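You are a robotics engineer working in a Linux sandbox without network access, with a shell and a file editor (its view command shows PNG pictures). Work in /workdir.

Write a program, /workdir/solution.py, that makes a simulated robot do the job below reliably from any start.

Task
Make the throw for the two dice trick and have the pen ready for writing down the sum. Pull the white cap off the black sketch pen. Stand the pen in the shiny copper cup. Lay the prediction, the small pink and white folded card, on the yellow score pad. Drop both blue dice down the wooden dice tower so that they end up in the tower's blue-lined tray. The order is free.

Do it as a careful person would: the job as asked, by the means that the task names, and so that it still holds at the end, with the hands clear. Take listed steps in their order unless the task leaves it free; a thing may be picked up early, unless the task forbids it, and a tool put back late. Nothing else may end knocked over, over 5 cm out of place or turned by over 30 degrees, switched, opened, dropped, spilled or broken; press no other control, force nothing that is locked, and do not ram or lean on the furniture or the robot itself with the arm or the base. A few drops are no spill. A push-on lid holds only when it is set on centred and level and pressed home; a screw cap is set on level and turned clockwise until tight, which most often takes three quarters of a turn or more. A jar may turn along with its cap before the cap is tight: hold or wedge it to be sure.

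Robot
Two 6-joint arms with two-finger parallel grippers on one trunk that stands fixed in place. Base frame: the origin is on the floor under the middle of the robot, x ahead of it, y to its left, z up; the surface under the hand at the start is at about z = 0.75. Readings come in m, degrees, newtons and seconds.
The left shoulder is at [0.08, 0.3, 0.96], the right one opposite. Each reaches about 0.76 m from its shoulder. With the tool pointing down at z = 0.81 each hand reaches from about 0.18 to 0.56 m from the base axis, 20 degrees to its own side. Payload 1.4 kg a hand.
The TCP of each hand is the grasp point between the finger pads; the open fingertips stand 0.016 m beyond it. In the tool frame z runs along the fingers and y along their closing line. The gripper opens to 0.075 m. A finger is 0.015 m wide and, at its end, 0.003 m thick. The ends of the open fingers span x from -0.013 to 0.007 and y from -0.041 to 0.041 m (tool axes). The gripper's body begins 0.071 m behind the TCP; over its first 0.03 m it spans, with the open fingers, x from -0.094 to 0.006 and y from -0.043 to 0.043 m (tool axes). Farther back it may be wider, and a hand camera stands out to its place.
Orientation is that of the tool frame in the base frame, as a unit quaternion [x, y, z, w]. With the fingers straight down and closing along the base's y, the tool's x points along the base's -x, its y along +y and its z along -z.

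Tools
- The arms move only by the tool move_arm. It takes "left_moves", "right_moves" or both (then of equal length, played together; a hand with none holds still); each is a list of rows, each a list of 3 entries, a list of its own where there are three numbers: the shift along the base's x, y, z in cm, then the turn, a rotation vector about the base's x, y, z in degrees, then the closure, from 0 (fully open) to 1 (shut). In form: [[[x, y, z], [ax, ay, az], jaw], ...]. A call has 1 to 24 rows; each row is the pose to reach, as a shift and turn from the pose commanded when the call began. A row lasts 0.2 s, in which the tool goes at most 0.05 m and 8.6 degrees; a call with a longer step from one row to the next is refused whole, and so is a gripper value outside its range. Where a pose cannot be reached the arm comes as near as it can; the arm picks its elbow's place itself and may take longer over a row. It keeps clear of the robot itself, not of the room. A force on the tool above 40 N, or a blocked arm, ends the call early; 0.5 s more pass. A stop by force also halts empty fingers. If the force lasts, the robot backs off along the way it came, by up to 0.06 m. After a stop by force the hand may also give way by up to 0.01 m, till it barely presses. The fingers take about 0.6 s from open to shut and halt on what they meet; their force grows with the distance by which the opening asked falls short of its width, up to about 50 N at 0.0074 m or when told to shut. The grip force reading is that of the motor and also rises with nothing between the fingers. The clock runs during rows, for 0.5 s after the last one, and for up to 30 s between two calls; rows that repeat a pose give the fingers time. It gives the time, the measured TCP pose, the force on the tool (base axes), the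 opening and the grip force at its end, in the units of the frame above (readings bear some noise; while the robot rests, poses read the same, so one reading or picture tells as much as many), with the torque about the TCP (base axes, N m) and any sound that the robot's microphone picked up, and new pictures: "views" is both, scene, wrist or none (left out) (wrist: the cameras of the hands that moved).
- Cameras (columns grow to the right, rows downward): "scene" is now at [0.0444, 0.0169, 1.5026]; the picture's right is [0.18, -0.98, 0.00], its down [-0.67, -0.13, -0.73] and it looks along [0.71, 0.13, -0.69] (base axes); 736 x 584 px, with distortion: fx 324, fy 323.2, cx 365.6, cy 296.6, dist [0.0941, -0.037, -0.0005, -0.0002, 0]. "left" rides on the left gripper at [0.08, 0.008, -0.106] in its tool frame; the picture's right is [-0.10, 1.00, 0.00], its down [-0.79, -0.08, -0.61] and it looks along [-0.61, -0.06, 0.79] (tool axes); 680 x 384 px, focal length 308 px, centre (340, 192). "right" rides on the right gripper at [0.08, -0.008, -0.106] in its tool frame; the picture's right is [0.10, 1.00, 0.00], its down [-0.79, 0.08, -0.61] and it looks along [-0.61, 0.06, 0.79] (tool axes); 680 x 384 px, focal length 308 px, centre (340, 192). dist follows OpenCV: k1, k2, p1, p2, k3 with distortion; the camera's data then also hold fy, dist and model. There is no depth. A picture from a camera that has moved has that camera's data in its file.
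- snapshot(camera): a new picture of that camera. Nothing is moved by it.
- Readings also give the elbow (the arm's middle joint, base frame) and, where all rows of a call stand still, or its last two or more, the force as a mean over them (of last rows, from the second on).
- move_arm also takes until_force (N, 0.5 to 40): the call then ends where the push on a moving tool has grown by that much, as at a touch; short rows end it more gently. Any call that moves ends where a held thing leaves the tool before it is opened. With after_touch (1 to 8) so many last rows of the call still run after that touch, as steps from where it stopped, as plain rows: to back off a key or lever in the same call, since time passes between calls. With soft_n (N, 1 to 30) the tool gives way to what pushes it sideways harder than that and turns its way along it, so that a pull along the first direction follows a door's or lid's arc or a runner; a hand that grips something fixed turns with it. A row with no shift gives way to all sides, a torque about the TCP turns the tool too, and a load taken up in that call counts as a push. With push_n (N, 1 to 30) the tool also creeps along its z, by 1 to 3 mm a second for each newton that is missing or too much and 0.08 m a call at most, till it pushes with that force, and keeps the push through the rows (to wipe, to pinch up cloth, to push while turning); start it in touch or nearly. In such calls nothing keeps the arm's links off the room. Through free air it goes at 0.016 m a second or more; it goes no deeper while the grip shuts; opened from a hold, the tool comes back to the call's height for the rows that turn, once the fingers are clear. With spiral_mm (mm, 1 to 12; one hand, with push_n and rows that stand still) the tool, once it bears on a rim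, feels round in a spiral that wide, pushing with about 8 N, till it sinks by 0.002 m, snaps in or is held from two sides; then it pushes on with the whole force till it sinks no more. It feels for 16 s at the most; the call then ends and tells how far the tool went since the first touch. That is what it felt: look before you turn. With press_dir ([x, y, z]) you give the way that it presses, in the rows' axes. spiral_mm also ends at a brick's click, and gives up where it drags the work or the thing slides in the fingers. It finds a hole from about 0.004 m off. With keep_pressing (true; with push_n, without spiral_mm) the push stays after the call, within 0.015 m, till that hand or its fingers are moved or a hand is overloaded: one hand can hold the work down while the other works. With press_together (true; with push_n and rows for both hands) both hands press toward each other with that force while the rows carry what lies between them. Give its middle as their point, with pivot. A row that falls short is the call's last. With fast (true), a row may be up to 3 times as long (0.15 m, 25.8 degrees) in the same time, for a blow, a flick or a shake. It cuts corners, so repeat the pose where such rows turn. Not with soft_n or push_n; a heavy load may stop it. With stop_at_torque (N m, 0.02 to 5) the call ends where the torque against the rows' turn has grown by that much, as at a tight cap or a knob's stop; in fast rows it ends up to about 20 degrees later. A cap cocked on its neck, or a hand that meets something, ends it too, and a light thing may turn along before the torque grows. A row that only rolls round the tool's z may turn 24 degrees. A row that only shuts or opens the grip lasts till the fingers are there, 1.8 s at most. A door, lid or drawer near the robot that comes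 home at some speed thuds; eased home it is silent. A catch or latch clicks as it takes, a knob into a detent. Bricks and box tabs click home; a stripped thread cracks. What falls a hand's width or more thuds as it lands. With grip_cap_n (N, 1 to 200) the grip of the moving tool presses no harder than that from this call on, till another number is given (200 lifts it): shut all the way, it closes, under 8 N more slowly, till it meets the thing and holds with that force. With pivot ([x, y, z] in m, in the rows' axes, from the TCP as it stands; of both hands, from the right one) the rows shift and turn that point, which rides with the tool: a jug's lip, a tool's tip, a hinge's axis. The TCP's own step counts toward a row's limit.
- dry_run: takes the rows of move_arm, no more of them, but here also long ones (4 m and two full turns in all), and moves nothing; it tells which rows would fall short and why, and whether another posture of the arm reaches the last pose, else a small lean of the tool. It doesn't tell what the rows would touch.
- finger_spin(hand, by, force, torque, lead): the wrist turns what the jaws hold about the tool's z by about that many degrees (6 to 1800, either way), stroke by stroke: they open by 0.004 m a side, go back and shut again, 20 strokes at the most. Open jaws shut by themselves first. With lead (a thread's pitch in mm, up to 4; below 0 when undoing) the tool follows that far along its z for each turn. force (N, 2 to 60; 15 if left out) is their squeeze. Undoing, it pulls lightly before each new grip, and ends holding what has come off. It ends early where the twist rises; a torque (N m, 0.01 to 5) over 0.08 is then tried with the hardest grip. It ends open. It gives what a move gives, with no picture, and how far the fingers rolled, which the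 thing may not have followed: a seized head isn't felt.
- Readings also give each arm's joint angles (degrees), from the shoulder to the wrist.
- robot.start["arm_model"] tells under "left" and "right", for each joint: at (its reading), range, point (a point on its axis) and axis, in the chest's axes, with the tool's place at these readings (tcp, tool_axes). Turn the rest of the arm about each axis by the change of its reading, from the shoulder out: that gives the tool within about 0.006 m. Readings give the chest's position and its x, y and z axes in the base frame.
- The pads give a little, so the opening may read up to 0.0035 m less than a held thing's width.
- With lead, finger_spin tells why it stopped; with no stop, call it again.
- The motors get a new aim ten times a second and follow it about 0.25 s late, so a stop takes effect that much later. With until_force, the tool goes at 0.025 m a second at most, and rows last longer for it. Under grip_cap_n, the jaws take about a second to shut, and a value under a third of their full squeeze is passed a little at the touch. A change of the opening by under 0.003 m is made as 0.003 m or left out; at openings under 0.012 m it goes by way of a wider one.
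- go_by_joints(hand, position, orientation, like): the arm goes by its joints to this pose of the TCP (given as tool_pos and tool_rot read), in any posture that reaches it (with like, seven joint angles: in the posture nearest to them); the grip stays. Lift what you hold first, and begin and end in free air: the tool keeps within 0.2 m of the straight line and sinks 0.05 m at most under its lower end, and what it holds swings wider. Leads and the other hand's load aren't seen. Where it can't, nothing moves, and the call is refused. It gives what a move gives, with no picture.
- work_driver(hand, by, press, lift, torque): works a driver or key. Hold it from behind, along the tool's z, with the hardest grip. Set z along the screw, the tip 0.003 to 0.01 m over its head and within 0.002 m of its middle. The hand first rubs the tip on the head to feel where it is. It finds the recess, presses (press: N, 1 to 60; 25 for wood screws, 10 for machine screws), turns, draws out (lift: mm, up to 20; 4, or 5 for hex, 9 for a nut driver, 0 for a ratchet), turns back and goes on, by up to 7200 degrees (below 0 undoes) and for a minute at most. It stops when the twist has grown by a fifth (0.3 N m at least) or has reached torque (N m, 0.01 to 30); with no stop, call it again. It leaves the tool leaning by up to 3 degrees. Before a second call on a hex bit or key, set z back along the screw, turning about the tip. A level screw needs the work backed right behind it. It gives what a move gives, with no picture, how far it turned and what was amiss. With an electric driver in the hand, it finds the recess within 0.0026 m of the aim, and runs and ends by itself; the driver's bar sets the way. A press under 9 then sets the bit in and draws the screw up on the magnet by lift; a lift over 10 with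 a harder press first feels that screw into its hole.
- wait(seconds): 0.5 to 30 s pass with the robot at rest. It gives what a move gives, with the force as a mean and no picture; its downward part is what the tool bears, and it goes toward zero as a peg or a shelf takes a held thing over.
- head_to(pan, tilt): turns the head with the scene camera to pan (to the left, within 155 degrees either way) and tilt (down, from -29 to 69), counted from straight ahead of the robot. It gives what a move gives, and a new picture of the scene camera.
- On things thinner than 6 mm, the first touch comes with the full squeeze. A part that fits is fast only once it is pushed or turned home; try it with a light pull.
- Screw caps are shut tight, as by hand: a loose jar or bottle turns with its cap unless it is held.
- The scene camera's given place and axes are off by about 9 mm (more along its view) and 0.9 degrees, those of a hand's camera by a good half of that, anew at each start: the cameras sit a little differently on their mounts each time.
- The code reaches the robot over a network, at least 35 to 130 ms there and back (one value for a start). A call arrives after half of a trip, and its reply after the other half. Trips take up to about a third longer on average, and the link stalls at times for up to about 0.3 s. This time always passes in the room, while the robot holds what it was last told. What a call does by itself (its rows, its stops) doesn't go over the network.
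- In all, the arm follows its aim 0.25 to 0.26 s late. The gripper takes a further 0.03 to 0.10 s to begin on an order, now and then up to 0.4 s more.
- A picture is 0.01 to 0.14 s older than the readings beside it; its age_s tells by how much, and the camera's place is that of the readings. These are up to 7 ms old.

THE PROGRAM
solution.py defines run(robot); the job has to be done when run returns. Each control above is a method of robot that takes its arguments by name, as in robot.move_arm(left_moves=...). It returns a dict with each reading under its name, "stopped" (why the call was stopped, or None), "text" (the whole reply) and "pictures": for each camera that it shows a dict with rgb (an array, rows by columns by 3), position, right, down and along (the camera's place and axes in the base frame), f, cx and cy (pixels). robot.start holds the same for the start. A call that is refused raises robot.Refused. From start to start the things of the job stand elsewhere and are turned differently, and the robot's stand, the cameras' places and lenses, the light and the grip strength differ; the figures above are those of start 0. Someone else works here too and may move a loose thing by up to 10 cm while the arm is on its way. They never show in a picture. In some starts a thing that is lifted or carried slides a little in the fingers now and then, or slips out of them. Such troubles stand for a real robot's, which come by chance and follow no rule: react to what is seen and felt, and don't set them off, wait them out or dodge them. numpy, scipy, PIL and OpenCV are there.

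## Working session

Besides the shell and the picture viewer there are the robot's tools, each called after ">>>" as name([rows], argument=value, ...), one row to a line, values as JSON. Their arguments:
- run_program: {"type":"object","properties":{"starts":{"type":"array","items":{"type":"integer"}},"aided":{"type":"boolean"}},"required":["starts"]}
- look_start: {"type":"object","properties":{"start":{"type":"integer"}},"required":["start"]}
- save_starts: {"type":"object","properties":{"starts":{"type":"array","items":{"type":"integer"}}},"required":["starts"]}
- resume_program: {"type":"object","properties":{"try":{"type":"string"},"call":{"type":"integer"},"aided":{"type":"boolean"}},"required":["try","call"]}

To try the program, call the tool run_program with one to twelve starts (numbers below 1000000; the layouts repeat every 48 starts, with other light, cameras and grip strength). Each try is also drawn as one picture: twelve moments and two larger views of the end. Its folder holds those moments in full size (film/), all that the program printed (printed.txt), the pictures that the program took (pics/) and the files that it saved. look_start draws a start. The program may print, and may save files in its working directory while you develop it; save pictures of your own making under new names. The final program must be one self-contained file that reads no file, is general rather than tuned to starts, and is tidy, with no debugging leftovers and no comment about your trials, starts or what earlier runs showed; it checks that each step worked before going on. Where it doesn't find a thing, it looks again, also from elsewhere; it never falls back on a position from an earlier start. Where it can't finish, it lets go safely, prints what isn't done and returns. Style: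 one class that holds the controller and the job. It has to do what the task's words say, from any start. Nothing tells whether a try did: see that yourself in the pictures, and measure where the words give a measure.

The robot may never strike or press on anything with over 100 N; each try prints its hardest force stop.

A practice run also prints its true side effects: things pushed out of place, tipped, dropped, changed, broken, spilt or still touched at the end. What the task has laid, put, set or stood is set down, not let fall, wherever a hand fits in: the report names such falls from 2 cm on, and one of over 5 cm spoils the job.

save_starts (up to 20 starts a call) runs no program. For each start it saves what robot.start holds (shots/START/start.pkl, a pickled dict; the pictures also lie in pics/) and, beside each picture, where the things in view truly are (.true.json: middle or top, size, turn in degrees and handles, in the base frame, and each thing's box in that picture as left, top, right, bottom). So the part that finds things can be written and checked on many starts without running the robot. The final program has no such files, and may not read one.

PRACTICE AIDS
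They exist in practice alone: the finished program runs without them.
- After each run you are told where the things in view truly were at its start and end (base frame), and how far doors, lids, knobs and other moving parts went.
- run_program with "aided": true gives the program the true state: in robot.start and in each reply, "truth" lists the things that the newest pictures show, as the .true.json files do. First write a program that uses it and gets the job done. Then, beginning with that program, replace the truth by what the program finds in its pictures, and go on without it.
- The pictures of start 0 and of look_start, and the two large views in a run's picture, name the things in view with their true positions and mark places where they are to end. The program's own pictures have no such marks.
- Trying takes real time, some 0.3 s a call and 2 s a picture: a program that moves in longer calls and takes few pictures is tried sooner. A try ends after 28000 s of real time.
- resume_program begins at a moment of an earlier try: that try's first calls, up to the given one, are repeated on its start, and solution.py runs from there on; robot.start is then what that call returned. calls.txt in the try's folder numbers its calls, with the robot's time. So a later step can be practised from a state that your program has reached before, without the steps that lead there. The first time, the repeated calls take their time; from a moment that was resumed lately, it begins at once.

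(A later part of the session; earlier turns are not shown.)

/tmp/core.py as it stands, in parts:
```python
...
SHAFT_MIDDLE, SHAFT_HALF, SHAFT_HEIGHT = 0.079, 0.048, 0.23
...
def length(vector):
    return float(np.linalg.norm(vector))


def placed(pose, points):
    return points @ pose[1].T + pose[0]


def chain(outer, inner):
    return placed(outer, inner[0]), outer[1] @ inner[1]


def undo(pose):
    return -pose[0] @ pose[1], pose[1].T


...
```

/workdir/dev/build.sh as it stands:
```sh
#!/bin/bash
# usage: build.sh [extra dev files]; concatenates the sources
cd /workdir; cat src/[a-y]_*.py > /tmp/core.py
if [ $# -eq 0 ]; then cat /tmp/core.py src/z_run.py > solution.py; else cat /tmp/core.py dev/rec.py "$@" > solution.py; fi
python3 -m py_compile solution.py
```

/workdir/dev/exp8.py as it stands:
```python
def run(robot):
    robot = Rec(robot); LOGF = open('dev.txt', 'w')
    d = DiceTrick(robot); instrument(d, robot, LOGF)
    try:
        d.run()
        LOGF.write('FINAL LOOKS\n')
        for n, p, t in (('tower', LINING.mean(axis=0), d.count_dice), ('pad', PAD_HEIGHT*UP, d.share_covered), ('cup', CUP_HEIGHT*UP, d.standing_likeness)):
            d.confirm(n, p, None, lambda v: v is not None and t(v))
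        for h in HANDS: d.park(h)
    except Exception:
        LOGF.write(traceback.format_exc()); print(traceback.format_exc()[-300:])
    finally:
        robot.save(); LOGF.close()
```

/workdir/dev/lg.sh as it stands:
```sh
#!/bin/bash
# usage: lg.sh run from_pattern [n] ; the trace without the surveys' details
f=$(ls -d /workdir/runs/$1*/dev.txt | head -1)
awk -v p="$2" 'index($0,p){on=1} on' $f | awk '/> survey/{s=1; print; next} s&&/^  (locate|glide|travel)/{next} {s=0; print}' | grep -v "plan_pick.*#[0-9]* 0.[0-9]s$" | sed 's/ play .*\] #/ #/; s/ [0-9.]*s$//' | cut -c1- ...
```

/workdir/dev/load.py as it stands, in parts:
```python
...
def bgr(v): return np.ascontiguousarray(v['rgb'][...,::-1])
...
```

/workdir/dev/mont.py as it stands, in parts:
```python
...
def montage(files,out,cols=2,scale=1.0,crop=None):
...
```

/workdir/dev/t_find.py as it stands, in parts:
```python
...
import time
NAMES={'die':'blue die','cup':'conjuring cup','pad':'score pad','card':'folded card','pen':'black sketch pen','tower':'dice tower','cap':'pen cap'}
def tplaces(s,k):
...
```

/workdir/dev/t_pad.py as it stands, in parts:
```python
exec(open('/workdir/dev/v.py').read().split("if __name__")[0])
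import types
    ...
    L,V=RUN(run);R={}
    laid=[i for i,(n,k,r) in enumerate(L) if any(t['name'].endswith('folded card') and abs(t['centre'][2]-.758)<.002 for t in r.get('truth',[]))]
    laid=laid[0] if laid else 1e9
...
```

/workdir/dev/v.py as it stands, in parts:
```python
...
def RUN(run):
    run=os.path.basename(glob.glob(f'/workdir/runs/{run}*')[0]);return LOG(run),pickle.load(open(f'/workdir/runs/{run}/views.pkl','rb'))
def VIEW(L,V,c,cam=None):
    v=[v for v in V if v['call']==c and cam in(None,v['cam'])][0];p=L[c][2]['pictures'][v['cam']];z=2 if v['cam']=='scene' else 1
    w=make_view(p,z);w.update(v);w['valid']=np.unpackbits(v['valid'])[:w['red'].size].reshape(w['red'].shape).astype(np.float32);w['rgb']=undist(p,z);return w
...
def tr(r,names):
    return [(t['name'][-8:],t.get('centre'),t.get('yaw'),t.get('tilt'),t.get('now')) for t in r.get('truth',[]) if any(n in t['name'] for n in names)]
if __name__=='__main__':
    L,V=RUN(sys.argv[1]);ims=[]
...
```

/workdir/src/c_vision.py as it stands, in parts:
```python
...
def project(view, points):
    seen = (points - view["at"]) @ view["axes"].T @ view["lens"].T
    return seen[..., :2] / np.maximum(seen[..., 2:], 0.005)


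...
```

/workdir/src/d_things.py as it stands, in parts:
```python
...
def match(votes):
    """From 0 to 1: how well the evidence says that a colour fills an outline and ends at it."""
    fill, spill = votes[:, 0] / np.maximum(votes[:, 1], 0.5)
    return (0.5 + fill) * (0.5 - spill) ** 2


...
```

```bash
cd /workdir; cat > dev/t_slide.py <<'EOF'
exec(open('/workdir/dev/v.py').read().split("if __name__")[0])
NM={'die':'blue die','card':'folded card','pen':'sketch pen','barrel':'sketch pen','cap':'pen cap'}
CT={'die':[0,0,.009],'card':[0,0,0],'pen':[.064,0,.005],'barrel':[.064,0,.005],'cap':[0,0,.005]}
for run in sys.argv[1:]:
    L,V=RUN(run);s=run
    # frame offset from the pad/cup/tower
    offs=[]
    for v in V[8:]:
        for t in L[v['call']][2].get('truth',[]):
            for n,k in (('conjuring cup','cup'),('score pad','pad')):
                if t['name'].endswith(n) and k in v['places']: offs.append(np.r_[v['places'][k][0][:2],np.array(t['centre'][:2])])
    last=None
    for v in V:
        for h,(n,g) in v['held'].items():
            k=n.split()[-1];p=chain(v['poses'][h],undo(g));c=placed(p,np.array(CT[k]))
            T=[t for t in L[v['call']][2].get('truth',[]) if t['name'].endswith(NM[k])]
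            if not T or v['cam']=='scene': continue
            t=min(T,key=lambda t:length(t['centre']-c));d=((t['centre']-c)@v['poses'][h][1]*1e3).round().astype(int).tolist()
            if last!=(n,h): s+=f"\n  {n} {h[0]}"
            last=(n,h);s+=f" #{v['call']}{d}w{L[v['call']][2][h+'_width']*1e3:.1f}".replace(', ',',')
    print(s)
EOF
python3 dev/t_slide.py $(ls runs | grep "^019") | cut -c1-200; python3 - <<'EOF'
import pickle,glob,collections,re
C=collections.Counter()
for f in glob.glob('/workdir/runs/019*/log.pkl'):
    for n,k,r in pickle.load(open(f,'rb')):
        if r.get('stopped'): C[f[14:26],r['stopped']]+=1
        for l in r.get('text','').splitlines():
            if not re.match(r'(time|left_|right_|chest|head)',l): C[re.sub(r'[-0-9.]+','#',l)[:90]]+=1
for k,v in C.most_common(25): print(v,k)
EOF
```

```text
019_start11
  first die r #34[-1,-3,-4]w17.1 #40[-1,-5,-4]w17.1 #63[4,-3,0]w16.8 #69[4,-5,0]w16.8
  card l #91[-3,12,-6]w8.0 #98[-3,11,-6]w8.0
  pen r #123[2,4,2]w6.6 #127[2,4,2]w6.6
  cap l #134[-6,-4,4]w8.8
  barrel r #134[3,4,2]w6.6 #142[3,5,1]w6.6
  barrel l #155[-1,4,4]w7.0 #159[-2,4,3]w7.0
019_start12
  card l #190[-1,-20,-5]w9.4 #198[0,-20,-5]w9.0
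019_start16
  second die r #35[-5,-5,-2]w16.9 #41[-5,-6,-3]w16.9
  first die r #66[3,-5,0]w16.7 #71[1,-7,0]w16.7
  card l #96[-14,4,0]w10.4 #119[-17,4,4]w7.3 #125[-17,3,4]w7.3
  pen r #149[5,-9,0]w6.7 #153[4,-8,0]w6.7
  cap l #161[-10,3,11]w8.7
  barrel r #161[6,-9,1]w6.7 #169[5,-9,1]w6.7
  barrel l #180[17,-9,9]w6.7 #184[17,-10,10]w6.7
019_start2
  second die r #35[-4,2,2]w17.1 #41[-4,0,3]w17.1
  first die r #65[-2,1,3]w16.8 #70[-2,0,4]w16.8
  card l #95[6,-20,-6]w8.0 #101[6,-20,-7]w7.7
  pen r #128[1,-7,3]w6.6 #132[1,-6,3]w6.6
  cap l #142[-3,-7,10]w8.8
  barrel r #142[2,-7,3]w6.6 #151[2,-7,3]w6.6
  barrel l #160[7,8,4]w7.0 #164[7,8,5]w7.0
019_start3
  second die r #33[1,-4,-6]w17.0 #41[1,-6,-5]w17.0
  first die r #66[0,-2,-4]w16.8 #71[0,-3,-4]w16.8
  card l #93[-2,-15,-1]w8.6 #118[-1,-17,-9]w8.4 #124[-1,-16,-9]w8.4
  pen r #148[1,4,4]w6.7 #152[1,4,4]w6.7
  cap l #160[2,-1,2]w8.6
  barrel r #160[3,4,6]w6.7 #167[3,4,5]w6.7
  barrel l #180[8,1,0]w6.7 #184[8,1,1]w6.7
019_start53
  first die r #31[-1,-19,-13]w17.2 #37[-1,-20,-13]w17.2 #70[9,-16,-11]w16.9 #77[8,-19,-12]w16.9
  card l #101[-21,-22,12]w9.4 #109[-19,-21,13]w9.4
  pen r #134[8,5,-4]w6.8 #138[10,5,-5]w6.8
  cap l #147[-2,-14,2]w8.6
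  barrel r #147[9,4,-5]w6.8 #156[9,5,-4]w6.8
  barrel l #168[-7,15,-1]w7.0 #174[-9,16,-2]w7.0
019_start57
  second die r #35[6,-10,-9]w19.2 #41[7,-10,-9]w19.2
  first die r #65[7,-9,-8]w16.6 #73[7,-12,-8]w16.6
  card l #97[-7,4,-7]w7.4 #104[-6,4,-7]w7.4
  pen r #129[6,6,-2]w6.7 #133[7,6,-1]w6.7
  cap l #142[-1,-7,3]w8.6
  barrel r #142[8,6,0]w6.7 #151[9,7,0]w6.7
  barrel l #163[0,4,0]w6.7 #169[0,5,2]w6.7
019_start7
  first die r #32[2,-1,-7]w17.0 #37[3,-3,-7]w17.0
  first die l #60[4,-8,-2]w20.6 #64[4,-10,-3]w20.6
  card l #97[-3,4,-4]w10.3 #120[-7,7,-2]w8.6 #127[-5,8,-3]w8.6
  pen r #226[6,4,0]w6.7 #230[7,4,0]w6.7
  cap l #240[1,-3,1]w8.4
  barrel r #240[7,4,1]w6.7 #249[6,4,0]w6.7
  barrel l #260[-3,0,3]w6.7 #266[-2,0,4]w6.7
754 right joints allow a turn about the tool's z of: [#, #]
717 left joints allow a turn about the tool's z of: [#, #]
289 taken
7 heard: pop
1 heard: thud
1 heard: thud, thud
```

```bash
cd /workdir; dev/build.sh dev/exp8.py; OMP_NUM_THREADS=1 python3 dev/mock.py 1 2; rm -f runs/01[0-7]*/log.pkl; python3 -c "print([s+48*k for s,k in zip((1,6,8,10,14,15,17,19),(101,2003,517,9001,77,15000,333,4242))])"
```

```text
1 ok 214s  
[4849, 96150, 24824, 432058, 3710, 720015, 16001, 203635]
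```

>>> run_program(starts=[4849,96150,24824,432058,3710,720015,16001,203635], aided=true)

```text
start 4849: the program ran to its end; ended at 408 s after 178 calls; force stops 0; side effects: none; picture: runs/020_start4849/film.png
truly, at the start (base frame, m): black sketch pen middle [0.395, 0.044, 0.755], turned -85.0 degrees; copper cup top [0.523, 0.268, 0.754], turned 41.0 degrees; folded card middle [0.425, 0.218, 0.75], turned -178.0 degrees; score pad middle [0.648, 0.022, 0.754], turned -123.0 degrees; blue die middle [0.395, -0.07, 0.759], turned 75.0 degrees; dice tower middle [0.677, -0.336, 0.865], turned 23.0 degrees; blue die middle [0.715, -0.148, 0.759], turned -17.0 degrees; folded card leaf middle [0.425, 0.225, 0.764], turned to 0.3 degrees (shut -50.0, open 120.0); conjuring cup middle [0.523, 0.268, 0.79], turned 41.0 degrees; pen cap middle [0.39, 0.101, 0.755], turned -85.0 degrees; dice drawer middle [0.479, 0.5, 0.643], slid to 0.0 (shut 0.0, open 0.3); white die middle [0.585, 0.595, 0.758], turned -40.0 degrees; dice tray middle [0.395, 0.685, 0.769], turned -88.0 degrees; white die middle [0.615, 0.65, 0.758], turned -110.0 degrees
truly, at the end (base frame, m): black sketch pen middle [0.525, 0.271, 0.818], turned -120.0 degrees; copper cup top [0.523, 0.268, 0.754], turned 41.0 degrees; folded card middle [0.634, 0.017, 0.758], turned 130.0 degrees; score pad middle [0.648, 0.022, 0.754], turned -123.0 degrees; blue die middle [0.73, -0.434, 0.765], turned 49.0 degrees; dice tower middle [0.677, -0.336, 0.865], turned 23.0 degrees; blue die middle [0.698, -0.422, 0.765], turned -97.0 degrees; dice tray middle [0.395, 0.685, 0.769], turned -88.0 degrees; paper drawer middle [0.479, -0.6, 0.643], slid to 0.0 (shut 0.0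, open 0.3); white die middle [0.55, 0.65, 0.758], turned -78.0 degrees; dice drawer middle [0.479, 0.5, 0.643], slid to 0.0 (shut 0.0, open 0.3)
truly, parts that move: folded card leaf turns from -50 (shut) to 120 (open) degrees: 0.3 at the start, 0.3 to 11 on the way, 1 at the end; dice drawer slides from 0 (shut) to 300 (open) mm: 0 at the start, 0 to 0 on the way, 0 at the end; paper drawer slides from 0 (shut) to 300 (open) mm: 0 at the start, 0 to 0 on the way, 0 at the end; card box tongue turns from 0 (shut) to 95 (open) degrees: -7 at the start, -7 to -7 on the way, -7 at the end; card box flap turns from 0 (shut) to 90 (open) degrees: 37 at the start, 37 to 37 on the way, 37 at the end; number nine tile turns from 0 (shut) to 118 (open) degrees: -0 at the start, -0 to -0 on the way, -0 at the end
Done: both dice down the tower, into its tray
Done: the card on the pad
Done: the cap off the pen and the pen in the cup

start 96150: the program ran to its end; ended at 835 s after 361 calls; force stops 0; side effects: none; picture: runs/020_start96150/film.png
truly, at the start (base frame, m): black sketch pen middle [0.345, 0.094, 0.755], turned -85.0 degrees; copper cup top [0.372, 0.309, 0.754], turned 179.0 degrees; folded card middle [0.454, 0.382, 0.75], turned -36.0 degrees; score pad middle [0.616, 0.179, 0.754], turned -93.0 degrees; blue die middle [0.366, -0.062, 0.759], turned -11.0 degrees; dice tower middle [0.602, -0.287, 0.865], turned 19.0 degrees; blue die middle [0.499, 0.021, 0.759], turned 2.0 degrees; conjuring cup middle [0.372, 0.309, 0.79], turned 179.0 degrees; folded card leaf middle [0.45, 0.376, 0.764], turned to 0.3 degrees (shut -50.0, open 120.0); pen cap middle [0.34, 0.151, 0.755], turned -85.0 degrees; dice drawer middle [0.429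, 0.55, 0.643], slid to 0.0 (shut 0.0, open 0.3); white die middle [0.535, 0.645, 0.758], turned -40.0 degrees; card box tongue middle [0.794, -0.236, 0.769], turned to -7.0 degrees (shut 0.0, open 95.0); card box flap middle [0.793, -0.235, 0.758], turned to 37.0 degrees (shut 0.0, open 90.0); card box middle [0.824, -0.277, 0.76], turned -144.0 degrees
truly, at the end (base frame, m): black sketch pen middle [0.368, 0.334, 0.815], turned -101.0 degrees; copper cup top [0.372, 0.309, 0.754], turned 179.0 degrees; folded card middle [0.607, 0.193, 0.758], turned -1.0 degrees; score pad middle [0.616, 0.179, 0.754], turned -93.0 degrees; blue die middle [0.59, -0.357, 0.765], turned 141.0 degrees; dice tower middle [0.602, -0.287, 0.865], turned 19.0 degrees; blue die middle [0.65, -0.359, 0.765], turned -42.0 degrees; dice tray middle [0.345, 0.735, 0.769], turned -88.0 degrees; conjuring cup middle [0.372, 0.309, 0.79], turned 179.0 degrees; paper drawer middle [0.429, -0.55, 0.643], slid to 0.0 (shut 0.0, open 0.3); dice drawer middle [0.429, 0.55, 0.643], slid to 0.0 (shut 0.0, open 0.3); white die middle [0.5, 0.7, 0.758], turned -78.0 degrees; coin middle [0.46, -0.8, 0.751], turned -90.0 degrees; coin middle [0.485, -0.772, 0.751], turned -10.0 degrees; white die middle [0.535, 0.645, 0.758], turned -40.0 degrees
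truly, parts that move: folded card leaf turns from -50 (shut) to 120 (open) degrees: 0.3 at the start, 0 to 3.7 on the way, 1.1 at the end; dice drawer slides from 0 (shut) to 300 (open) mm: 0 at the start, 0 to 0 on the way, 0 at the end; card box tongue turns from 0 (shut) to 95 (open) degrees: -7 at the start, -7 to -7 on the way, -7 at the end; card box flap turns from 0 (shut) to 90 (open) degrees: 37 at the start, 37 to 37 on the way, 37 at the end; paper drawer slides from 0 (shut) to 300 (open) mm: 0 at the start, 0 to 0 on the way, 0 at the end; card box right tab turns from 90 (shut) to 95 (open) degrees: 80 at the start, 80 to 80 on the way, 80 at the end; number nine tile turns from 0 (shut) to 118 (open) degrees: -0 at the start, -0 to -0 on the way, -0 at the end; dice cage turns from 0 (shut) to 180 (open) degrees: 0 at the start, 0 to 0 on the way, 0 at the end
Setback: the barrel is not where it was seen
Setback: no hand can take the pen
Setback: the left hand missed the pen
Setback: the left hand missed the pen
Setback: the left hand missed the pen
Setback: the left hand missed the pen
Setback: the left hand missed the pen
Done: both dice down the tower, into its tray
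Done: the card on the pad
Done: the cap off the pen and the pen in the cup

start 24824: the program ran to its end; ended at 637 s after 272 calls; force stops 0; side effects: none; picture: runs/020_start24824/film.png
truly, at the start (base frame, m): black sketch pen middle [0.395, 0.094, 0.755], turned -85.0 degrees; copper cup top [0.367, 0.293, 0.754], turned 163.0 degrees; folded card middle [0.511, 0.355, 0.75], turned -120.0 degrees; score pad middle [0.644, 0.109, 0.754], turned 100.0 degrees; blue die middle [0.519, -0.091, 0.759], turned -17.0 degrees; dice tower middle [0.672, -0.285, 0.865], turned -179.0 degrees; blue die middle [0.565, -0.002, 0.759], turned -133.0 degrees; conjuring cup middle [0.367, 0.293, 0.79], turned 163.0 degrees; folded card leaf middle [0.505, 0.358, 0.764], turned to 0.3 degrees (shut -50.0, open 120.0); pen cap middle [0.39, 0.151, 0.755], turned -85.0 degrees; paper drawer middle [0.479, -0.55, 0.643], slid to 0.0 (shut 0.0, open 0.3); dice drawer middle [0.479, 0.55, 0.643], slid to 0.0 (shut 0.0, open 0.3); white die middle [0.585, 0.645, 0.758], turned -40.0 degrees
truly, at the end (base frame, m): black sketch pen middle [0.365, 0.292, 0.818], turned -100.0 degrees; copper cup top [0.367, 0.293, 0.754], turned 163.0 degrees; folded card middle [0.511, 0.355, 0.75], turned -120.0 degrees; score pad middle [0.644, 0.109, 0.754], turned 100.0 degrees; blue die middle [0.708, -0.25, 0.765], turned -108.0 degrees; dice tower middle [0.672, -0.285, 0.865], turned -179.0 degrees; blue die middle [0.686, -0.198, 0.765], turned 44.0 degrees; dice tray middle [0.395, 0.735, 0.769], turned -88.0 degrees; conjuring cup middle [0.367, 0.293, 0.79], turned 163.0 degrees; folded card leaf middle [0.505, 0.358, 0.764], turned to 0.3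 degrees (shut -50.0, open 120.0); dice drawer middle [0.479, 0.55, 0.643], slid to 0.0 (shut 0.0, open 0.3); paper drawer middle [0.479, -0.55, 0.643], slid to 0.0 (shut 0.0, open 0.3)
truly, parts that move: folded card leaf turns from -50 (shut) to 120 (open) degrees: 0.3 at the start, 0.3 to 0.3 on the way, 0.3 at the end; paper drawer slides from 0 (shut) to 300 (open) mm: 0 at the start, 0 to 0 on the way, 0 at the end; dice drawer slides from 0 (shut) to 300 (open) mm: 0 at the start, 0 to 0 on the way, 0 at the end; card box tongue turns from 0 (shut) to 95 (open) degrees: -7 at the start, -7 to -7 on the way, -7 at the end; card box flap turns from 0 (shut) to 90 (open) degrees: 37 at the start, 37 to 37 on the way, 37 at the end; dice cage turns from 0 (shut) to 180 (open) degrees: 0 at the start, 0 to 0 on the way, 0 at the end; number nine tile turns from 0 (shut) to 118 (open) degrees: -0 at the start, -0 to -0 on the way, -0 at the end; card box right tab turns from 90 (shut) to 95 (open) degrees: 80 at the start, 80 to 80 on the way, 80 at the end
Setback: the card is not where it was seen
Setback: the card is not where it was seen
Setback: the card is not where it was seen
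Setback: the card is not where it was seen
Setback: the card is not where it was seen
Setback: no hand can take the card
Setback: no hand can take the card
Setback: the card is nowhere to be seen
Done: both dice down the tower, into its tray
NOT done: the card on the pad
Done: the cap off the pen and the pen in the cup

start 432058: the program ran to its end; ended at 385 s after 168 calls; force stops 0; side effects: none; picture: runs/020_start432058/film.png
truly, at the start (base frame, m): black sketch pen middle [0.345, 0.094, 0.755], turned -85.0 degrees; folded card middle [0.496, 0.291, 0.75], turned -71.0 degrees; score pad middle [0.538, 0.067, 0.754], turned -72.0 degrees; blue die middle [0.398, -0.063, 0.759], turned -93.0 degrees; dice tower middle [0.513, -0.266, 0.865], turned -128.0 degrees; blue die middle [0.657, 0.02, 0.759], turned 118.0 degrees; conjuring cup middle [0.304, 0.322, 0.79], turned 8.0 degrees; folded card leaf middle [0.489, 0.289, 0.764], turned to 0.3 degrees (shut -50.0, open 120.0); pen cap middle [0.34, 0.151, 0.755], turned -85.0 degrees; dice drawer middle [0.429, 0.55, 0.643], slid to 0.0 (shut 0.0, open 0.3); white die middle [0.535, 0.645, 0.758], turned -40.0 degrees; card box tongue middle [0.794, -0.236, 0.769], turned to -7.0 degrees (shut 0.0, open 95.0); card box flap middle [0.793, -0.235, 0.758], turned to 37.0 degrees (shut 0.0, open 90.0); card box middle [0.824, -0.277, 0.76], turned -144.0 degrees
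truly, at the end (base frame, m): black sketch pen middle [0.3, 0.322, 0.818], turned -120.0 degrees; copper cup top [0.304, 0.322, 0.754], turned 8.0 degrees; folded card middle [0.532, 0.08, 0.758], turned -3.0 degrees; score pad middle [0.538, 0.067, 0.754], turned -72.0 degrees; blue die middle [0.514, -0.255, 0.765], turned 134.0 degrees; dice tower middle [0.513, -0.266, 0.865], turned -128.0 degrees; blue die middle [0.423, -0.234, 0.765], turned 100.0 degrees; conjuring cup middle [0.304, 0.322, 0.79], turned 8.0 degrees; dice tray middle [0.345, 0.735, 0.769], turned -88.0 degrees; dice drawer middle [0.429, 0.55, 0.643], slid to 0.0 (shut 0.0, open 0.3); paper drawer middle [0.429, -0.55, 0.643], slid to 0.0 (shut 0.0, open 0.3); white die middle [0.5, 0.7, 0.758], turned -78.0 degrees; white die middle [0.535, 0.645, 0.758], turned -40.0 degrees; coin middle [0.46, -0.8, 0.751], turned -90.0 degrees; coin middle [0.485, -0.772, 0.751], turned -10.0 degrees
truly, parts that move: folded card leaf turns from -50 (shut) to 120 (open) degrees: 0.3 at the start, 0.3 to 5.6 on the way, 0.6 at the end; dice drawer slides from 0 (shut) to 300 (open) mm: 0 at the start, 0 to 0 on the way, 0 at the end; card box tongue turns from 0 (shut) to 95 (open) degrees: -7 at the start, -7 to -7 on the way, -7 at the end; card box flap turns from 0 (shut) to 90 (open) degrees: 37 at the start, 37 to 37 on the way, 37 at the end; paper drawer slides from 0 (shut) to 300 (open) mm: 0 at the start, 0 to 0 on the way, 0 at the end
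Done: both dice down the tower, into its tray
Done: the card on the pad
Done: the cap off the pen and the pen in the cup

start 3710: the program ran to its end; ended at 460 s after 198 calls; force stops 0; side effects: none; picture: runs/020_start3710/film.png
truly, at the start (base frame, m): black sketch pen middle [0.395, 0.144, 0.755], turned -85.0 degrees; copper cup top [0.397, 0.401, 0.754], turned 20.0 degrees; folded card middle [0.483, 0.341, 0.75], turned 178.0 degrees; score pad middle [0.602, 0.087, 0.754], turned -97.0 degrees; blue die middle [0.47, 0.052, 0.759], turned -29.0 degrees; dice tower middle [0.635, -0.225, 0.865], turned -177.0 degrees; blue die middle [0.549, -0.046, 0.759], turned -157.0 degrees; conjuring cup middle [0.397, 0.401, 0.79], turned 20.0 degrees; folded card leaf middle [0.484, 0.349, 0.764], turned to 0.3 degrees (shut -50.0, open 120.0); pen cap middle [0.39, 0.201, 0.755], turned -85.0 degrees; paper drawer middle [0.479, -0.5, 0.643], slid to 0.0 (shut 0.0, open 0.3); dice drawer middle [0.479, 0.6, 0.643], slid to 0.0 (shut 0.0, open 0.3)
truly, at the end (base frame, m): black sketch pen middle [0.392, 0.426, 0.816], turned 124.0 degrees; copper cup top [0.397, 0.401, 0.754], turned 20.0 degrees; folded card middle [0.586, 0.077, 0.758], turned 129.0 degrees; score pad middle [0.602, 0.087, 0.754], turned -97.0 degrees; blue die middle [0.665, -0.123, 0.765], turned 94.0 degrees; dice tower middle [0.635, -0.225, 0.865], turned -177.0 degrees; blue die middle [0.626, -0.13, 0.765], turned 126.0 degrees; conjuring cup middle [0.397, 0.401, 0.79], turned 20.0 degrees; dice tray middle [0.395, 0.785, 0.769], turned -88.0 degrees; pen cap middle [0.331, 0.199, 0.755], turned 134.0 degrees
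truly, parts that move: folded card leaf turns from -50 (shut) to 120 (open) degrees: 0.3 at the start, 0.3 to 1.7 on the way, 0.9 at the end; paper drawer slides from 0 (shut) to 300 (open) mm: 0 at the start, 0 to 0 on the way, 0 at the end; dice drawer slides from 0 (shut) to 300 (open) mm: 0 at the start, 0 to 0 on the way, 0 at the end; card box tongue turns from 0 (shut) to 95 (open) degrees: -7 at the start, -7 to -7 on the way, -7 at the end; card box flap turns from 0 (shut) to 90 (open) degrees: 37 at the start, 37 to 37 on the way, 37 at the end; card box right tab turns from 90 (shut) to 95 (open) degrees: 80 at the start, 80 to 80 on the way, 80 at the end
Setback: the barrel is not where it was seen
Setback: the barrel is not where it was seen
Done: both dice down the tower, into its tray
Done: the card on the pad
Done: the cap off the pen and the pen in the cup

start 720015: the program ran to its end; ended at 398 s after 175 calls; force stops 0; side effects: none; picture: runs/020_start720015/film.png
truly, at the start (base frame, m): black sketch pen middle [0.345, 0.144, 0.755], turned -85.0 degrees; folded card middle [0.471, 0.293, 0.75], turned 10.0 degrees; score pad middle [0.56, 0.19, 0.754], turned 168.0 degrees; blue die middle [0.408, 0.068, 0.759], turned 110.0 degrees; dice tower middle [0.629, -0.072, 0.865], turned -9.0 degrees; blue die middle [0.515, 0.074, 0.759], turned -120.0 degrees; conjuring cup middle [0.306, 0.332, 0.79], turned 46.0 degrees; folded card leaf middle [0.472, 0.286, 0.764], turned to 0.3 degrees (shut -50.0, open 120.0); pen cap middle [0.34, 0.201, 0.755], turned -85.0 degrees; paper drawer middle [0.429, -0.5, 0.643], slid to 0.0 (shut 0.0, open 0.3); card box tongue middle [0.794, -0.186, 0.769], turned to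 -7.0 degrees (shut 0.0, open 95.0)
truly, at the end (base frame, m): black sketch pen middle [0.305, 0.334, 0.818], turned -123.0 degrees; copper cup top [0.306, 0.332, 0.754], turned 46.0 degrees; folded card middle [0.566, 0.21, 0.758], turned -6.0 degrees; score pad middle [0.56, 0.19, 0.754], turned 168.0 degrees; blue die middle [0.637, -0.116, 0.765], turned 76.0 degrees; dice tower middle [0.629, -0.072, 0.865], turned -9.0 degrees; blue die middle [0.658, -0.077, 0.765], turned -104.0 degrees; conjuring cup middle [0.306, 0.332, 0.79], turned 46.0 degrees; dice tray middle [0.345, 0.785, 0.769], turned -88.0 degrees; coin middle [0.46, -0.75, 0.751], turned -90.0 degrees; dice drawer middle [0.429, 0.6, 0.643], slid to 0.0 (shut 0.0, open 0.3); paper drawer middle [0.429, -0.5, 0.643], slid to 0.0 (shut 0.0, open 0.3); coin middle [0.485, -0.722, 0.751], turned -10.0 degrees; white die middle [0.5, 0.75, 0.758], turned -78.0 degrees; coin middle [0.472, -0.782, 0.751], turned -50.0 degrees; white die middle [0.535, 0.695, 0.758], turned -40.0 degrees
truly, parts that move: folded card leaf turns from -50 (shut) to 120 (open) degrees: 0.3 at the start, 0.3 to 3.6 on the way, 0.8 at the end; paper drawer slides from 0 (shut) to 300 (open) mm: 0 at the start, 0 to 0 on the way, 0 at the end; card box tongue turns from 0 (shut) to 95 (open) degrees: -7 at the start, -7 to -7 on the way, -7 at the end; dice drawer slides from 0 (shut) to 300 (open) mm: 0 at the start, 0 to 0 on the way, 0 at the end; card box flap turns from 0 (shut) to 90 (open) degrees: 37 at the start, 37 to 37 on the way, 37 at the end; card box right tab turns from 90 (shut) to 95 (open) degrees: 80 at the start, 80 to 80 on the way, 80 at the end; dice cage turns from 0 (shut) to 180 (open) degrees: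 0 at the start, 0 to 0 on the way, 0 at the end
Done: both dice down the tower, into its tray
Done: the card on the pad
Done: the cap off the pen and the pen in the cup

start 16001: the program ran to its end; ended at 390 s after 179 calls; force stops 0; side effects: none; picture: runs/020_start16001/film.png
truly, at the start (base frame, m): black sketch pen middle [0.395, 0.094, 0.755], turned -85.0 degrees; folded card middle [0.458, 0.107, 0.75], turned -164.0 degrees; score pad middle [0.627, 0.242, 0.754], turned -31.0 degrees; blue die middle [0.436, -0.142, 0.759], turned -173.0 degrees; dice tower middle [0.543, -0.335, 0.865], turned -30.0 degrees; blue die middle [0.657, -0.074, 0.759], turned 131.0 degrees; conjuring cup middle [0.325, 0.256, 0.79], turned 53.0 degrees; pen cap middle [0.39, 0.151, 0.755], turned -85.0 degrees; folded card leaf middle [0.456, 0.114, 0.764], turned to 0.3 degrees (shut -50.0, open 120.0); paper drawer middle [0.479, -0.55, 0.643], slid to 0.0 (shut 0.0, open 0.3); dice drawer middle [0.479, 0.55, 0.643], slid to 0.0 (shut 0.0, open 0.3); white die middle [0.585, 0.645, 0.758], turned -40.0 degrees; dice tray middle [0.395, 0.735, 0.769], turned -88.0 degrees
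truly, at the end (base frame, m): black sketch pen middle [0.323, 0.255, 0.818], turned -122.0 degrees; copper cup top [0.325, 0.256, 0.754], turned 53.0 degrees; folded card middle [0.608, 0.227, 0.758], turned 134.0 degrees; score pad middle [0.627, 0.242, 0.754], turned -31.0 degrees; blue die middle [0.544, -0.38, 0.765], turned -62.0 degrees; dice tower middle [0.543, -0.335, 0.865], turned -30.0 degrees; blue die middle [0.544, -0.316, 0.765], turned 145.0 degrees; dice tray middle [0.395, 0.735, 0.769], turned -88.0 degrees; conjuring cup middle [0.325, 0.256, 0.79], turned 53.0 degrees; dice drawer middle [0.479, 0.55, 0.643], slid to 0.0 (shut 0.0, open 0.3); paper drawer middle [0.479, -0.55, 0.643], slid to 0.0 (shut 0.0, open 0.3)
truly, parts that move: folded card leaf turns from -50 (shut) to 120 (open) degrees: 0.3 at the start, -7.3 to 1.9 on the way, 0.8 at the end; paper drawer slides from 0 (shut) to 300 (open) mm: 0 at the start, 0 to 0 on the way, 0 at the end; dice drawer slides from 0 (shut) to 300 (open) mm: 0 at the start, 0 to 0 on the way, 0 at the end; card box tongue turns from 0 (shut) to 95 (open) degrees: -7 at the start, -7 to -7 on the way, -7 at the end; card box flap turns from 0 (shut) to 90 (open) degrees: 37 at the start, 37 to 37 on the way, 37 at the end; card box right tab turns from 90 (shut) to 95 (open) degrees: 80 at the start, 80 to 80 on the way, 80 at the end
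Done: both dice down the tower, into its tray
Done: the card on the pad
Done: the cap off the pen and the pen in the cup

start 203635: the program ran to its end; ended at 653 s after 274 calls; force stops 0; side effects: none; picture: runs/020_start203635/film.png
truly, at the start (base frame, m): black sketch pen middle [0.345, 0.144, 0.755], turned -85.0 degrees; copper cup top [0.344, 0.302, 0.754], turned 24.0 degrees; folded card middle [0.414, 0.184, 0.75], turned -135.0 degrees; score pad middle [0.549, 0.27, 0.754], turned 8.0 degrees; blue die middle [0.436, 0.105, 0.759], turned 169.0 degrees; dice tower middle [0.537, -0.219, 0.865], turned -174.0 degrees; blue die middle [0.52, 0.061, 0.759], turned 127.0 degrees; conjuring cup middle [0.344, 0.302, 0.79], turned 24.0 degrees; folded card leaf middle [0.409, 0.189, 0.764], turned to 0.3 degrees (shut -50.0, open 120.0); pen cap middle [0.34, 0.201, 0.755], turned -85.0 degrees; paper drawer middle [0.429, -0.5, 0.643], slid to 0.0 (shut 0.0, open 0.3)
truly, at the end (base frame, m): black sketch pen middle [0.361, 0.319, 0.815], turned -122.0 degrees; copper cup top [0.344, 0.302, 0.754], turned 24.0 degrees; folded card middle [0.535, 0.262, 0.758], turned 74.0 degrees; score pad middle [0.549, 0.27, 0.754], turned 8.0 degrees; blue die middle [0.539, -0.108, 0.765], turned 45.0 degrees; dice tower middle [0.537, -0.219, 0.865], turned -174.0 degrees; blue die middle [0.622, 0.542, 0.759], turned 154.0 degrees; conjuring cup middle [0.344, 0.302, 0.79], turned 24.0 degrees; dice tray middle [0.345, 0.785, 0.769], turned -88.0 degrees; dice drawer middle [0.429, 0.6, 0.643], slid to 0.0 (shut 0.0, open 0.3); coin middle [0.46, -0.75, 0.751], turned -90.0 degrees; paper drawer middle [0.429, -0.5, 0.643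], slid to 0.0 (shut 0.0, open 0.3); coin middle [0.485, -0.722, 0.751], turned -10.0 degrees; white die middle [0.5, 0.75, 0.758], turned -78.0 degrees; white die middle [0.535, 0.695, 0.758], turned -40.0 degrees; coin middle [0.472, -0.782, 0.751], turned -50.0 degrees
truly, parts that move: folded card leaf turns from -50 (shut) to 120 (open) degrees: 0.3 at the start, -7.8 to 1.4 on the way, 0.9 at the end; paper drawer slides from 0 (shut) to 300 (open) mm: 0 at the start, 0 to 0 on the way, 0 at the end; dice drawer slides from 0 (shut) to 300 (open) mm: 0 at the start, 0 to 0 on the way, 0 at the end; card box tongue turns from 0 (shut) to 95 (open) degrees: -7 at the start, -7 to -7 on the way, -7 at the end; card box flap turns from 0 (shut) to 90 (open) degrees: 37 at the start, 37 to 37 on the way, 37 at the end; card box right tab turns from 90 (shut) to 95 (open) degrees: 80 at the start, 80 to 80 on the way, 80 at the end; dice cage turns from 0 (shut) to 180 (open) degrees: 0 at the start, 0 to 0 on the way, 0 at the end
Setback: the first die is nowhere to be seen
Setback: the first die is nowhere to be seen
NOT done: both dice down the tower, into its tray
Done: the card on the pad
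Done: the cap off the pen and the pen in the cup
```

```bash
cd /workdir; python3 - <<'EOF'
exec(open('/workdir/dev/v.py').read().split("if __name__")[0])
L,V=RUN('020_start203635')
last=None
for c in range(15,90):
    r=L[c][2];t=[x[1] for x in tr(r,['blue die'])]
    h=[l for l in r.get('text','').splitlines() if 'heard' in l]
    if (t!=last and t) or h: print(c,L[c][0],r.get('time'),r.get('right_width'),r.get('left_width'),t,h)
    if t: last=t
EOF
dev/lg.sh 020_start203635 "> bring_to" 60 | grep -v "locate\|hand_view" | head -40
```

```text
15 move_arm 48.9 0.075 0.075 [[0.436, 0.105, 0.759], [0.52, 0.061, 0.759]] []
33 move_arm 90.7 0.0168 0.075 [[0.436, 0.106, 0.759], [0.52, 0.061, 0.759]] []
34 move_arm 92.7 0.0168 0.075 [[0.436, 0.105, 0.802], [0.52, 0.061, 0.759]] []
35 move_arm 97.0 0.0168 0.075 [[0.542, -0.3, 1.024], [0.52, 0.061, 0.759]] []
38 move_arm 103.1 0.0168 0.075 [[0.542, -0.296, 1.019], [0.52, 0.061, 0.759]] []
39 move_arm 104.2 0.0168 0.075 [[0.543, -0.296, 1.02], [0.52, 0.061, 0.759]] []
40 move_arm 105.4 0.0168 0.075 [[0.543, -0.296, 1.022], [0.52, 0.061, 0.759]] []
41 move_arm 107.0 0.0168 0.075 [[0.542, -0.295, 1.014], [0.52, 0.061, 0.759]] []
42 move_arm 108.2 0.0168 0.075 [[0.543, -0.295, 1.014], [0.52, 0.061, 0.759]] []
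45 move_arm 114.5 0.0168 0.075 [[0.543, -0.294, 1.002], [0.52, 0.061, 0.759]] []
46 move_arm 115.7 0.0399 0.075 [[0.533, -0.105, 0.766], [0.52, 0.061, 0.759]] ['heard: thud']
47 wait 117.7 0.0399 0.075 [[0.539, -0.108, 0.765], [0.52, 0.061, 0.759]] []
65 move_arm 162.4 0.0171 0.075 [[0.539, -0.108, 0.765], [0.519, 0.061, 0.803]] []
66 move_arm 166.6 0.0171 0.075 [[0.539, -0.108, 0.765], [0.543, -0.299, 1.021]] []
69 move_arm 172.6 0.0171 0.075 [[0.539, -0.108, 0.765], [0.543, -0.297, 1.021]] []
71 move_arm 174.1 0.0171 0.075 [[0.539, -0.108, 0.765], [0.543, -0.295, 1.021]] []
72 move_arm 175.5 0.0171 0.075 [[0.539, -0.108, 0.765], [0.544, -0.295, 1.013]] []
75 move_arm 181.2 0.0171 0.075 [[0.539, -0.108, 0.765], [0.544, -0.295, 1.003]] []
76 move_arm 182.3 0.0399 0.075 [[0.539, -0.108, 0.765], [0.415, 0.03, 0.763]] []
77 wait 184.4 0.0399 0.075 [[0.539, -0.108, 0.765], [0.375, 0.174, 0.759]] []
  > bring_to right tower  0.02 #35
   travel right [531, -296, 1027]h0t50 ->  err [-0.2, -1.2, 1.5] F [3.1, -0.6, 1.4] #35
   glide right [532, -291, 1027]h0t50 ->  err [-0.3, -0.2, -0.8] F [6.6, 0.0, 2.1] #40
   glide right [532, -291, 1019]h0t50 ->  err [-0.3, -0.4, -1.0] F [-4.0, -0.3, -2.0] #42
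  glide right [532, -291, 1007]h0t50 ->  err [-0.8, -0.3, -1.4] F [-0.7, 1.1, 1.9] #45
  grip right 0.04 -> 0.0399  #46
 > survey  #48
 > throw_die  #50
  > need tower #50
  > inspect first die #50
   travel left [464, 86, 876]h-28t15 ->  err [1.7, 0.4, 0.8] F [-3.1, 2.3, 0.2] #50
  > pick_up first die [100] right [-4, 0, 18]h0t30 #53
   grip right 0.05 -> 0.0498  #53
   travel right [508, 61, 818]h43t30 ->  err [-0.4, 0.2, 2.3] F [-5.6, -4.4, 0.6] #56
   glide right [510, 62, 808]h40t30 ->  err [1.3, 1.9, 2.5] F [2.2, 0.7, 0.3] #59
   glide right [510, 62, 783]h40t30 ->  err [-0.0, -0.4, 0.3] F [0.1, -0.4, 2.8] #60
   > close_on right first die [510, 62, 768]h40t30 #63
    glide right [510, 62, 768]h40t30 0.25 ->  err [-1.4, -0.2, 1.1] F [-2.0, -2.1, 1.3] #63
    grip right 0 -> 0.0171  #64
   glide right [510, 62, 818]h40t30 ->  err [-2.0, -1.1, -5.4] F [0.1, -0.7, -1.7] #65
  > bring_to right tower  0.02 #66
   travel right [533, -296, 1027]h0t50 ->  err [-0.7, -0.7, -0.8] F [5.1, -0.4, 1.3] #66
   glide right [535, -293, 1027]h0t50 ->  err [-1.8, 0.4, -2.0] F [-4.4, -0.3, -2.1] #71
   glide right [535, -293, 1019]h0t50 ->  err [-0.5, -1.0, -1.2] F [0.9, 0.0, 1.5] #72
  glide right [535, -293, 1007]h0t50 ->  err [-1.7, 1.1, 0.8] F [3.9, -0.6, 1.0] #75
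  grip right 0.04 -> 0.0399  #76
 > survey  #78
 > throw_die  #80
  > need tower #80
  > inspect second die #80
   travel left [339, 176, 886]h-24t0 ->  err [4.0, -1.6, 2.9] F [-0.2, -0.3, 2.0] #80
  > pick_up second die [100] right [-6, 0, 18]h0t42 #83
   grip right 0.05 -> 0.0501  #83
   travel right [360, 172, 818]h-7t42 ->  err [1.0, 1.0, 1.1] F [-5.4, -15.4, 0.2] #86
   glide right [359, 174, 808]h2t42 ->  err [-0.0, -3.5, -4.2] F [2.7, 6.1, -0.9] #89
   glide right [359, 174, 783]h2t42 ->  err [0.1, -0.1, 1.4] F [-0.8, 1.0, 1.4] #91
   > close_on right second die [359, 174, 768]h2t42 #94
    glide right [359, 174, 768]h2t42 0.25 ->  err [0.7, -0.5, 3.1] F [0.2, -0.3, 2.0] #94
    grip right 0 -> 0.0171  #95
   glide right [359, 174, 818]h2t42 ->  err [0.1, -2.1, -5.0] F [0.4, 0.6, -2.9] #96
```

```bash
cd /workdir; python3 - <<'EOF'
exec(open('/workdir/dev/v.py').read().split("if __name__")[0])
L,V=RUN('020_start203635')
last=None
for c in range(77,135):
    r=L[c][2];t=[x[1] for x in tr(r,['blue die'])]
    h=[l for l in r.get('text','').splitlines() if 'heard' in l]
    if (t!=last and t) or h: print(c,L[c][0],r.get('time'),r.get('right_width'),t,h)
    if t: last=t
print([(v['call'],v['cam']) for v in V if 60<v['call']<135])
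EOF
python3 dev/v.py 020_start203635 73 79:-:tower:1.5
```

```text
77 wait 184.4 0.0399 [[0.539, -0.108, 0.765], [0.375, 0.174, 0.759]] []
95 move_arm 226.2 0.0171 [[0.539, -0.108, 0.765], [0.377, 0.174, 0.759]] []
96 move_arm 228.2 0.0171 [[0.539, -0.108, 0.765], [0.376, 0.171, 0.804]] []
97 move_arm 232.8 0.0171 [[0.539, -0.108, 0.765], [0.546, -0.298, 1.023]] []
100 move_arm 238.5 0.0171 [[0.539, -0.108, 0.765], [0.543, -0.295, 1.022]] []
101 move_arm 239.9 0.0171 [[0.539, -0.108, 0.765], [0.543, -0.295, 1.018]] []
102 move_arm 241.3 0.0171 [[0.539, -0.108, 0.765], [0.544, -0.295, 1.016]] []
105 move_arm 246.4 0.0171 [[0.539, -0.108, 0.765], [0.543, -0.294, 1.002]] []
106 move_arm 247.6 0.0402 [[0.539, -0.108, 0.765], [0.572, 0.28, 0.802]] []
107 wait 249.7 0.0402 [[0.539, -0.108, 0.765], [0.622, 0.542, 0.759]] []
[(61, 'right'), (62, 'scene'), (67, 'right'), (68, 'scene'), (73, 'right'), (74, 'scene'), (79, 'scene'), (81, 'left'), (82, 'scene'), (87, 'right'), (88, 'scene'), (92, 'right'), (93, 'scene'), (98, 'right'), (99, 'scene'), (103, 'right'), (104, 'scene'), (109, 'scene'), (112, 'right'), (116, 'left'), (118, 'left'), (120, 'left'), (122, 'left'), (125, 'right'), (127, 'right'), (130, 'right'), (132, 'right')]
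```

View /workdir/runs/020_start203635/film.png

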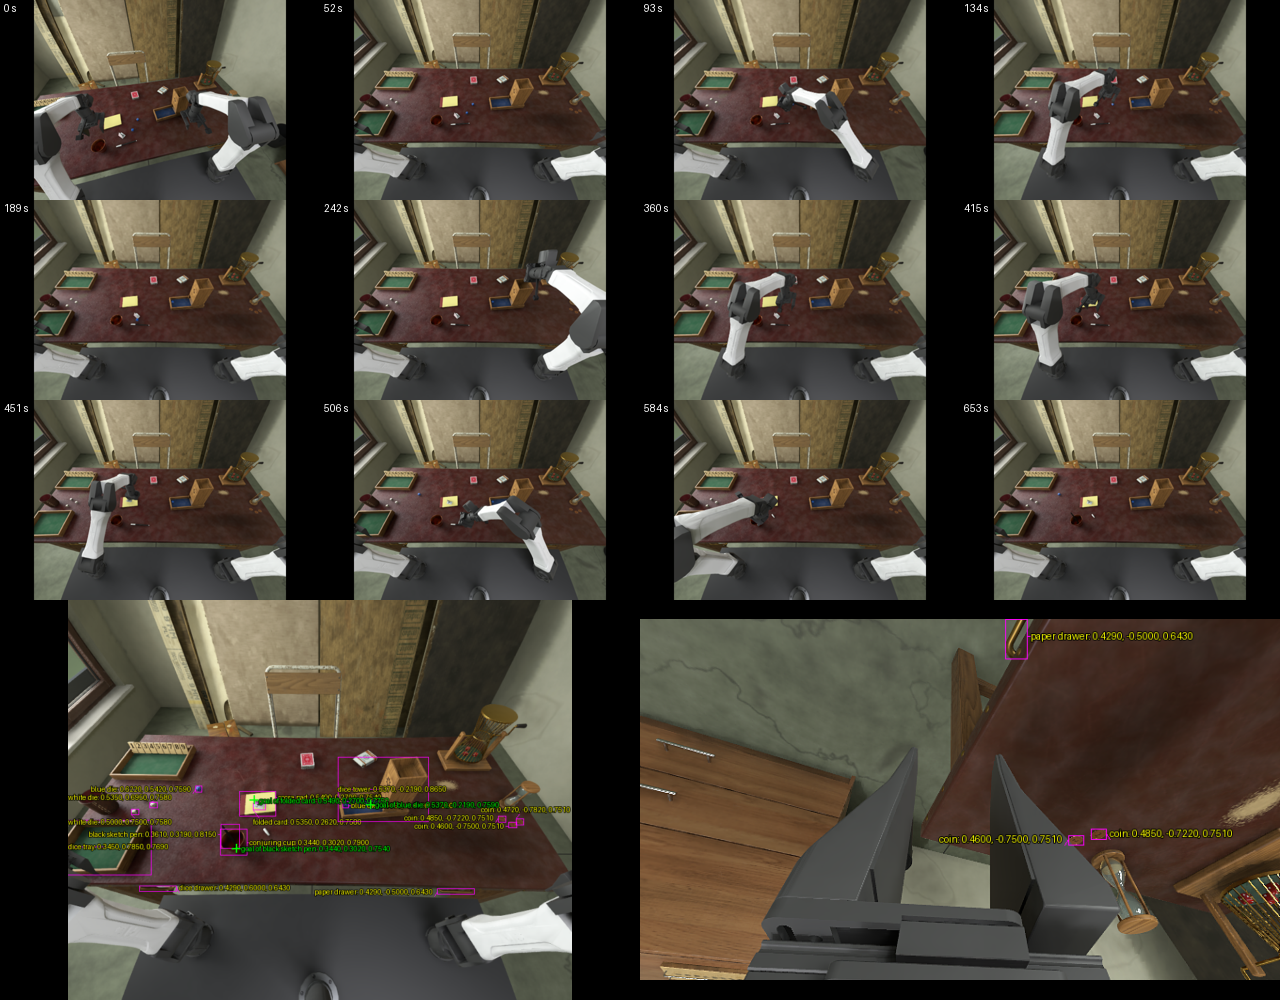

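```bash
cd /workdir; python3 - <<'EOF'
exec(open('/workdir/dev/v.py').read().split("if __name__")[0])
import glob
ims=[]
for run,cs in (('020_start203635',(67,)),('020_start4849',None),('020_start16001',None),('019_start11',None),('020_start720015',None),('019_start57',None)):
    L,V=RUN(run)
    c=[v for v in V if v['cam']!='scene' and v['held'] and v['poses'][v['cam']][0][2]>1.0][0]
    w=VIEW(L,V,c['call']);im=bgr(w);im=np.uint8(255*(im/255.)**.7).copy();T=w['places']['tower']
    for y,col in ((SHAFT_MIDDLE+SHAFT_HALF,(0,0,255)),(SHAFT_MIDDLE-SHAFT_HALF,(255,0,0))):
        u=project(w,placed(T,np.array([[-SHAFT_HALF,y,SHAFT_HEIGHT],[SHAFT_HALF,y,SHAFT_HEIGHT]]))).astype(int);cv2.line(im,tuple(u[0].tolist()),tuple(u[1].tolist()),col,1)
    ims.append(im[20:384,110:560])
montage(ims,'view/a.png',3)
EOF
```

```text
(no output)
```

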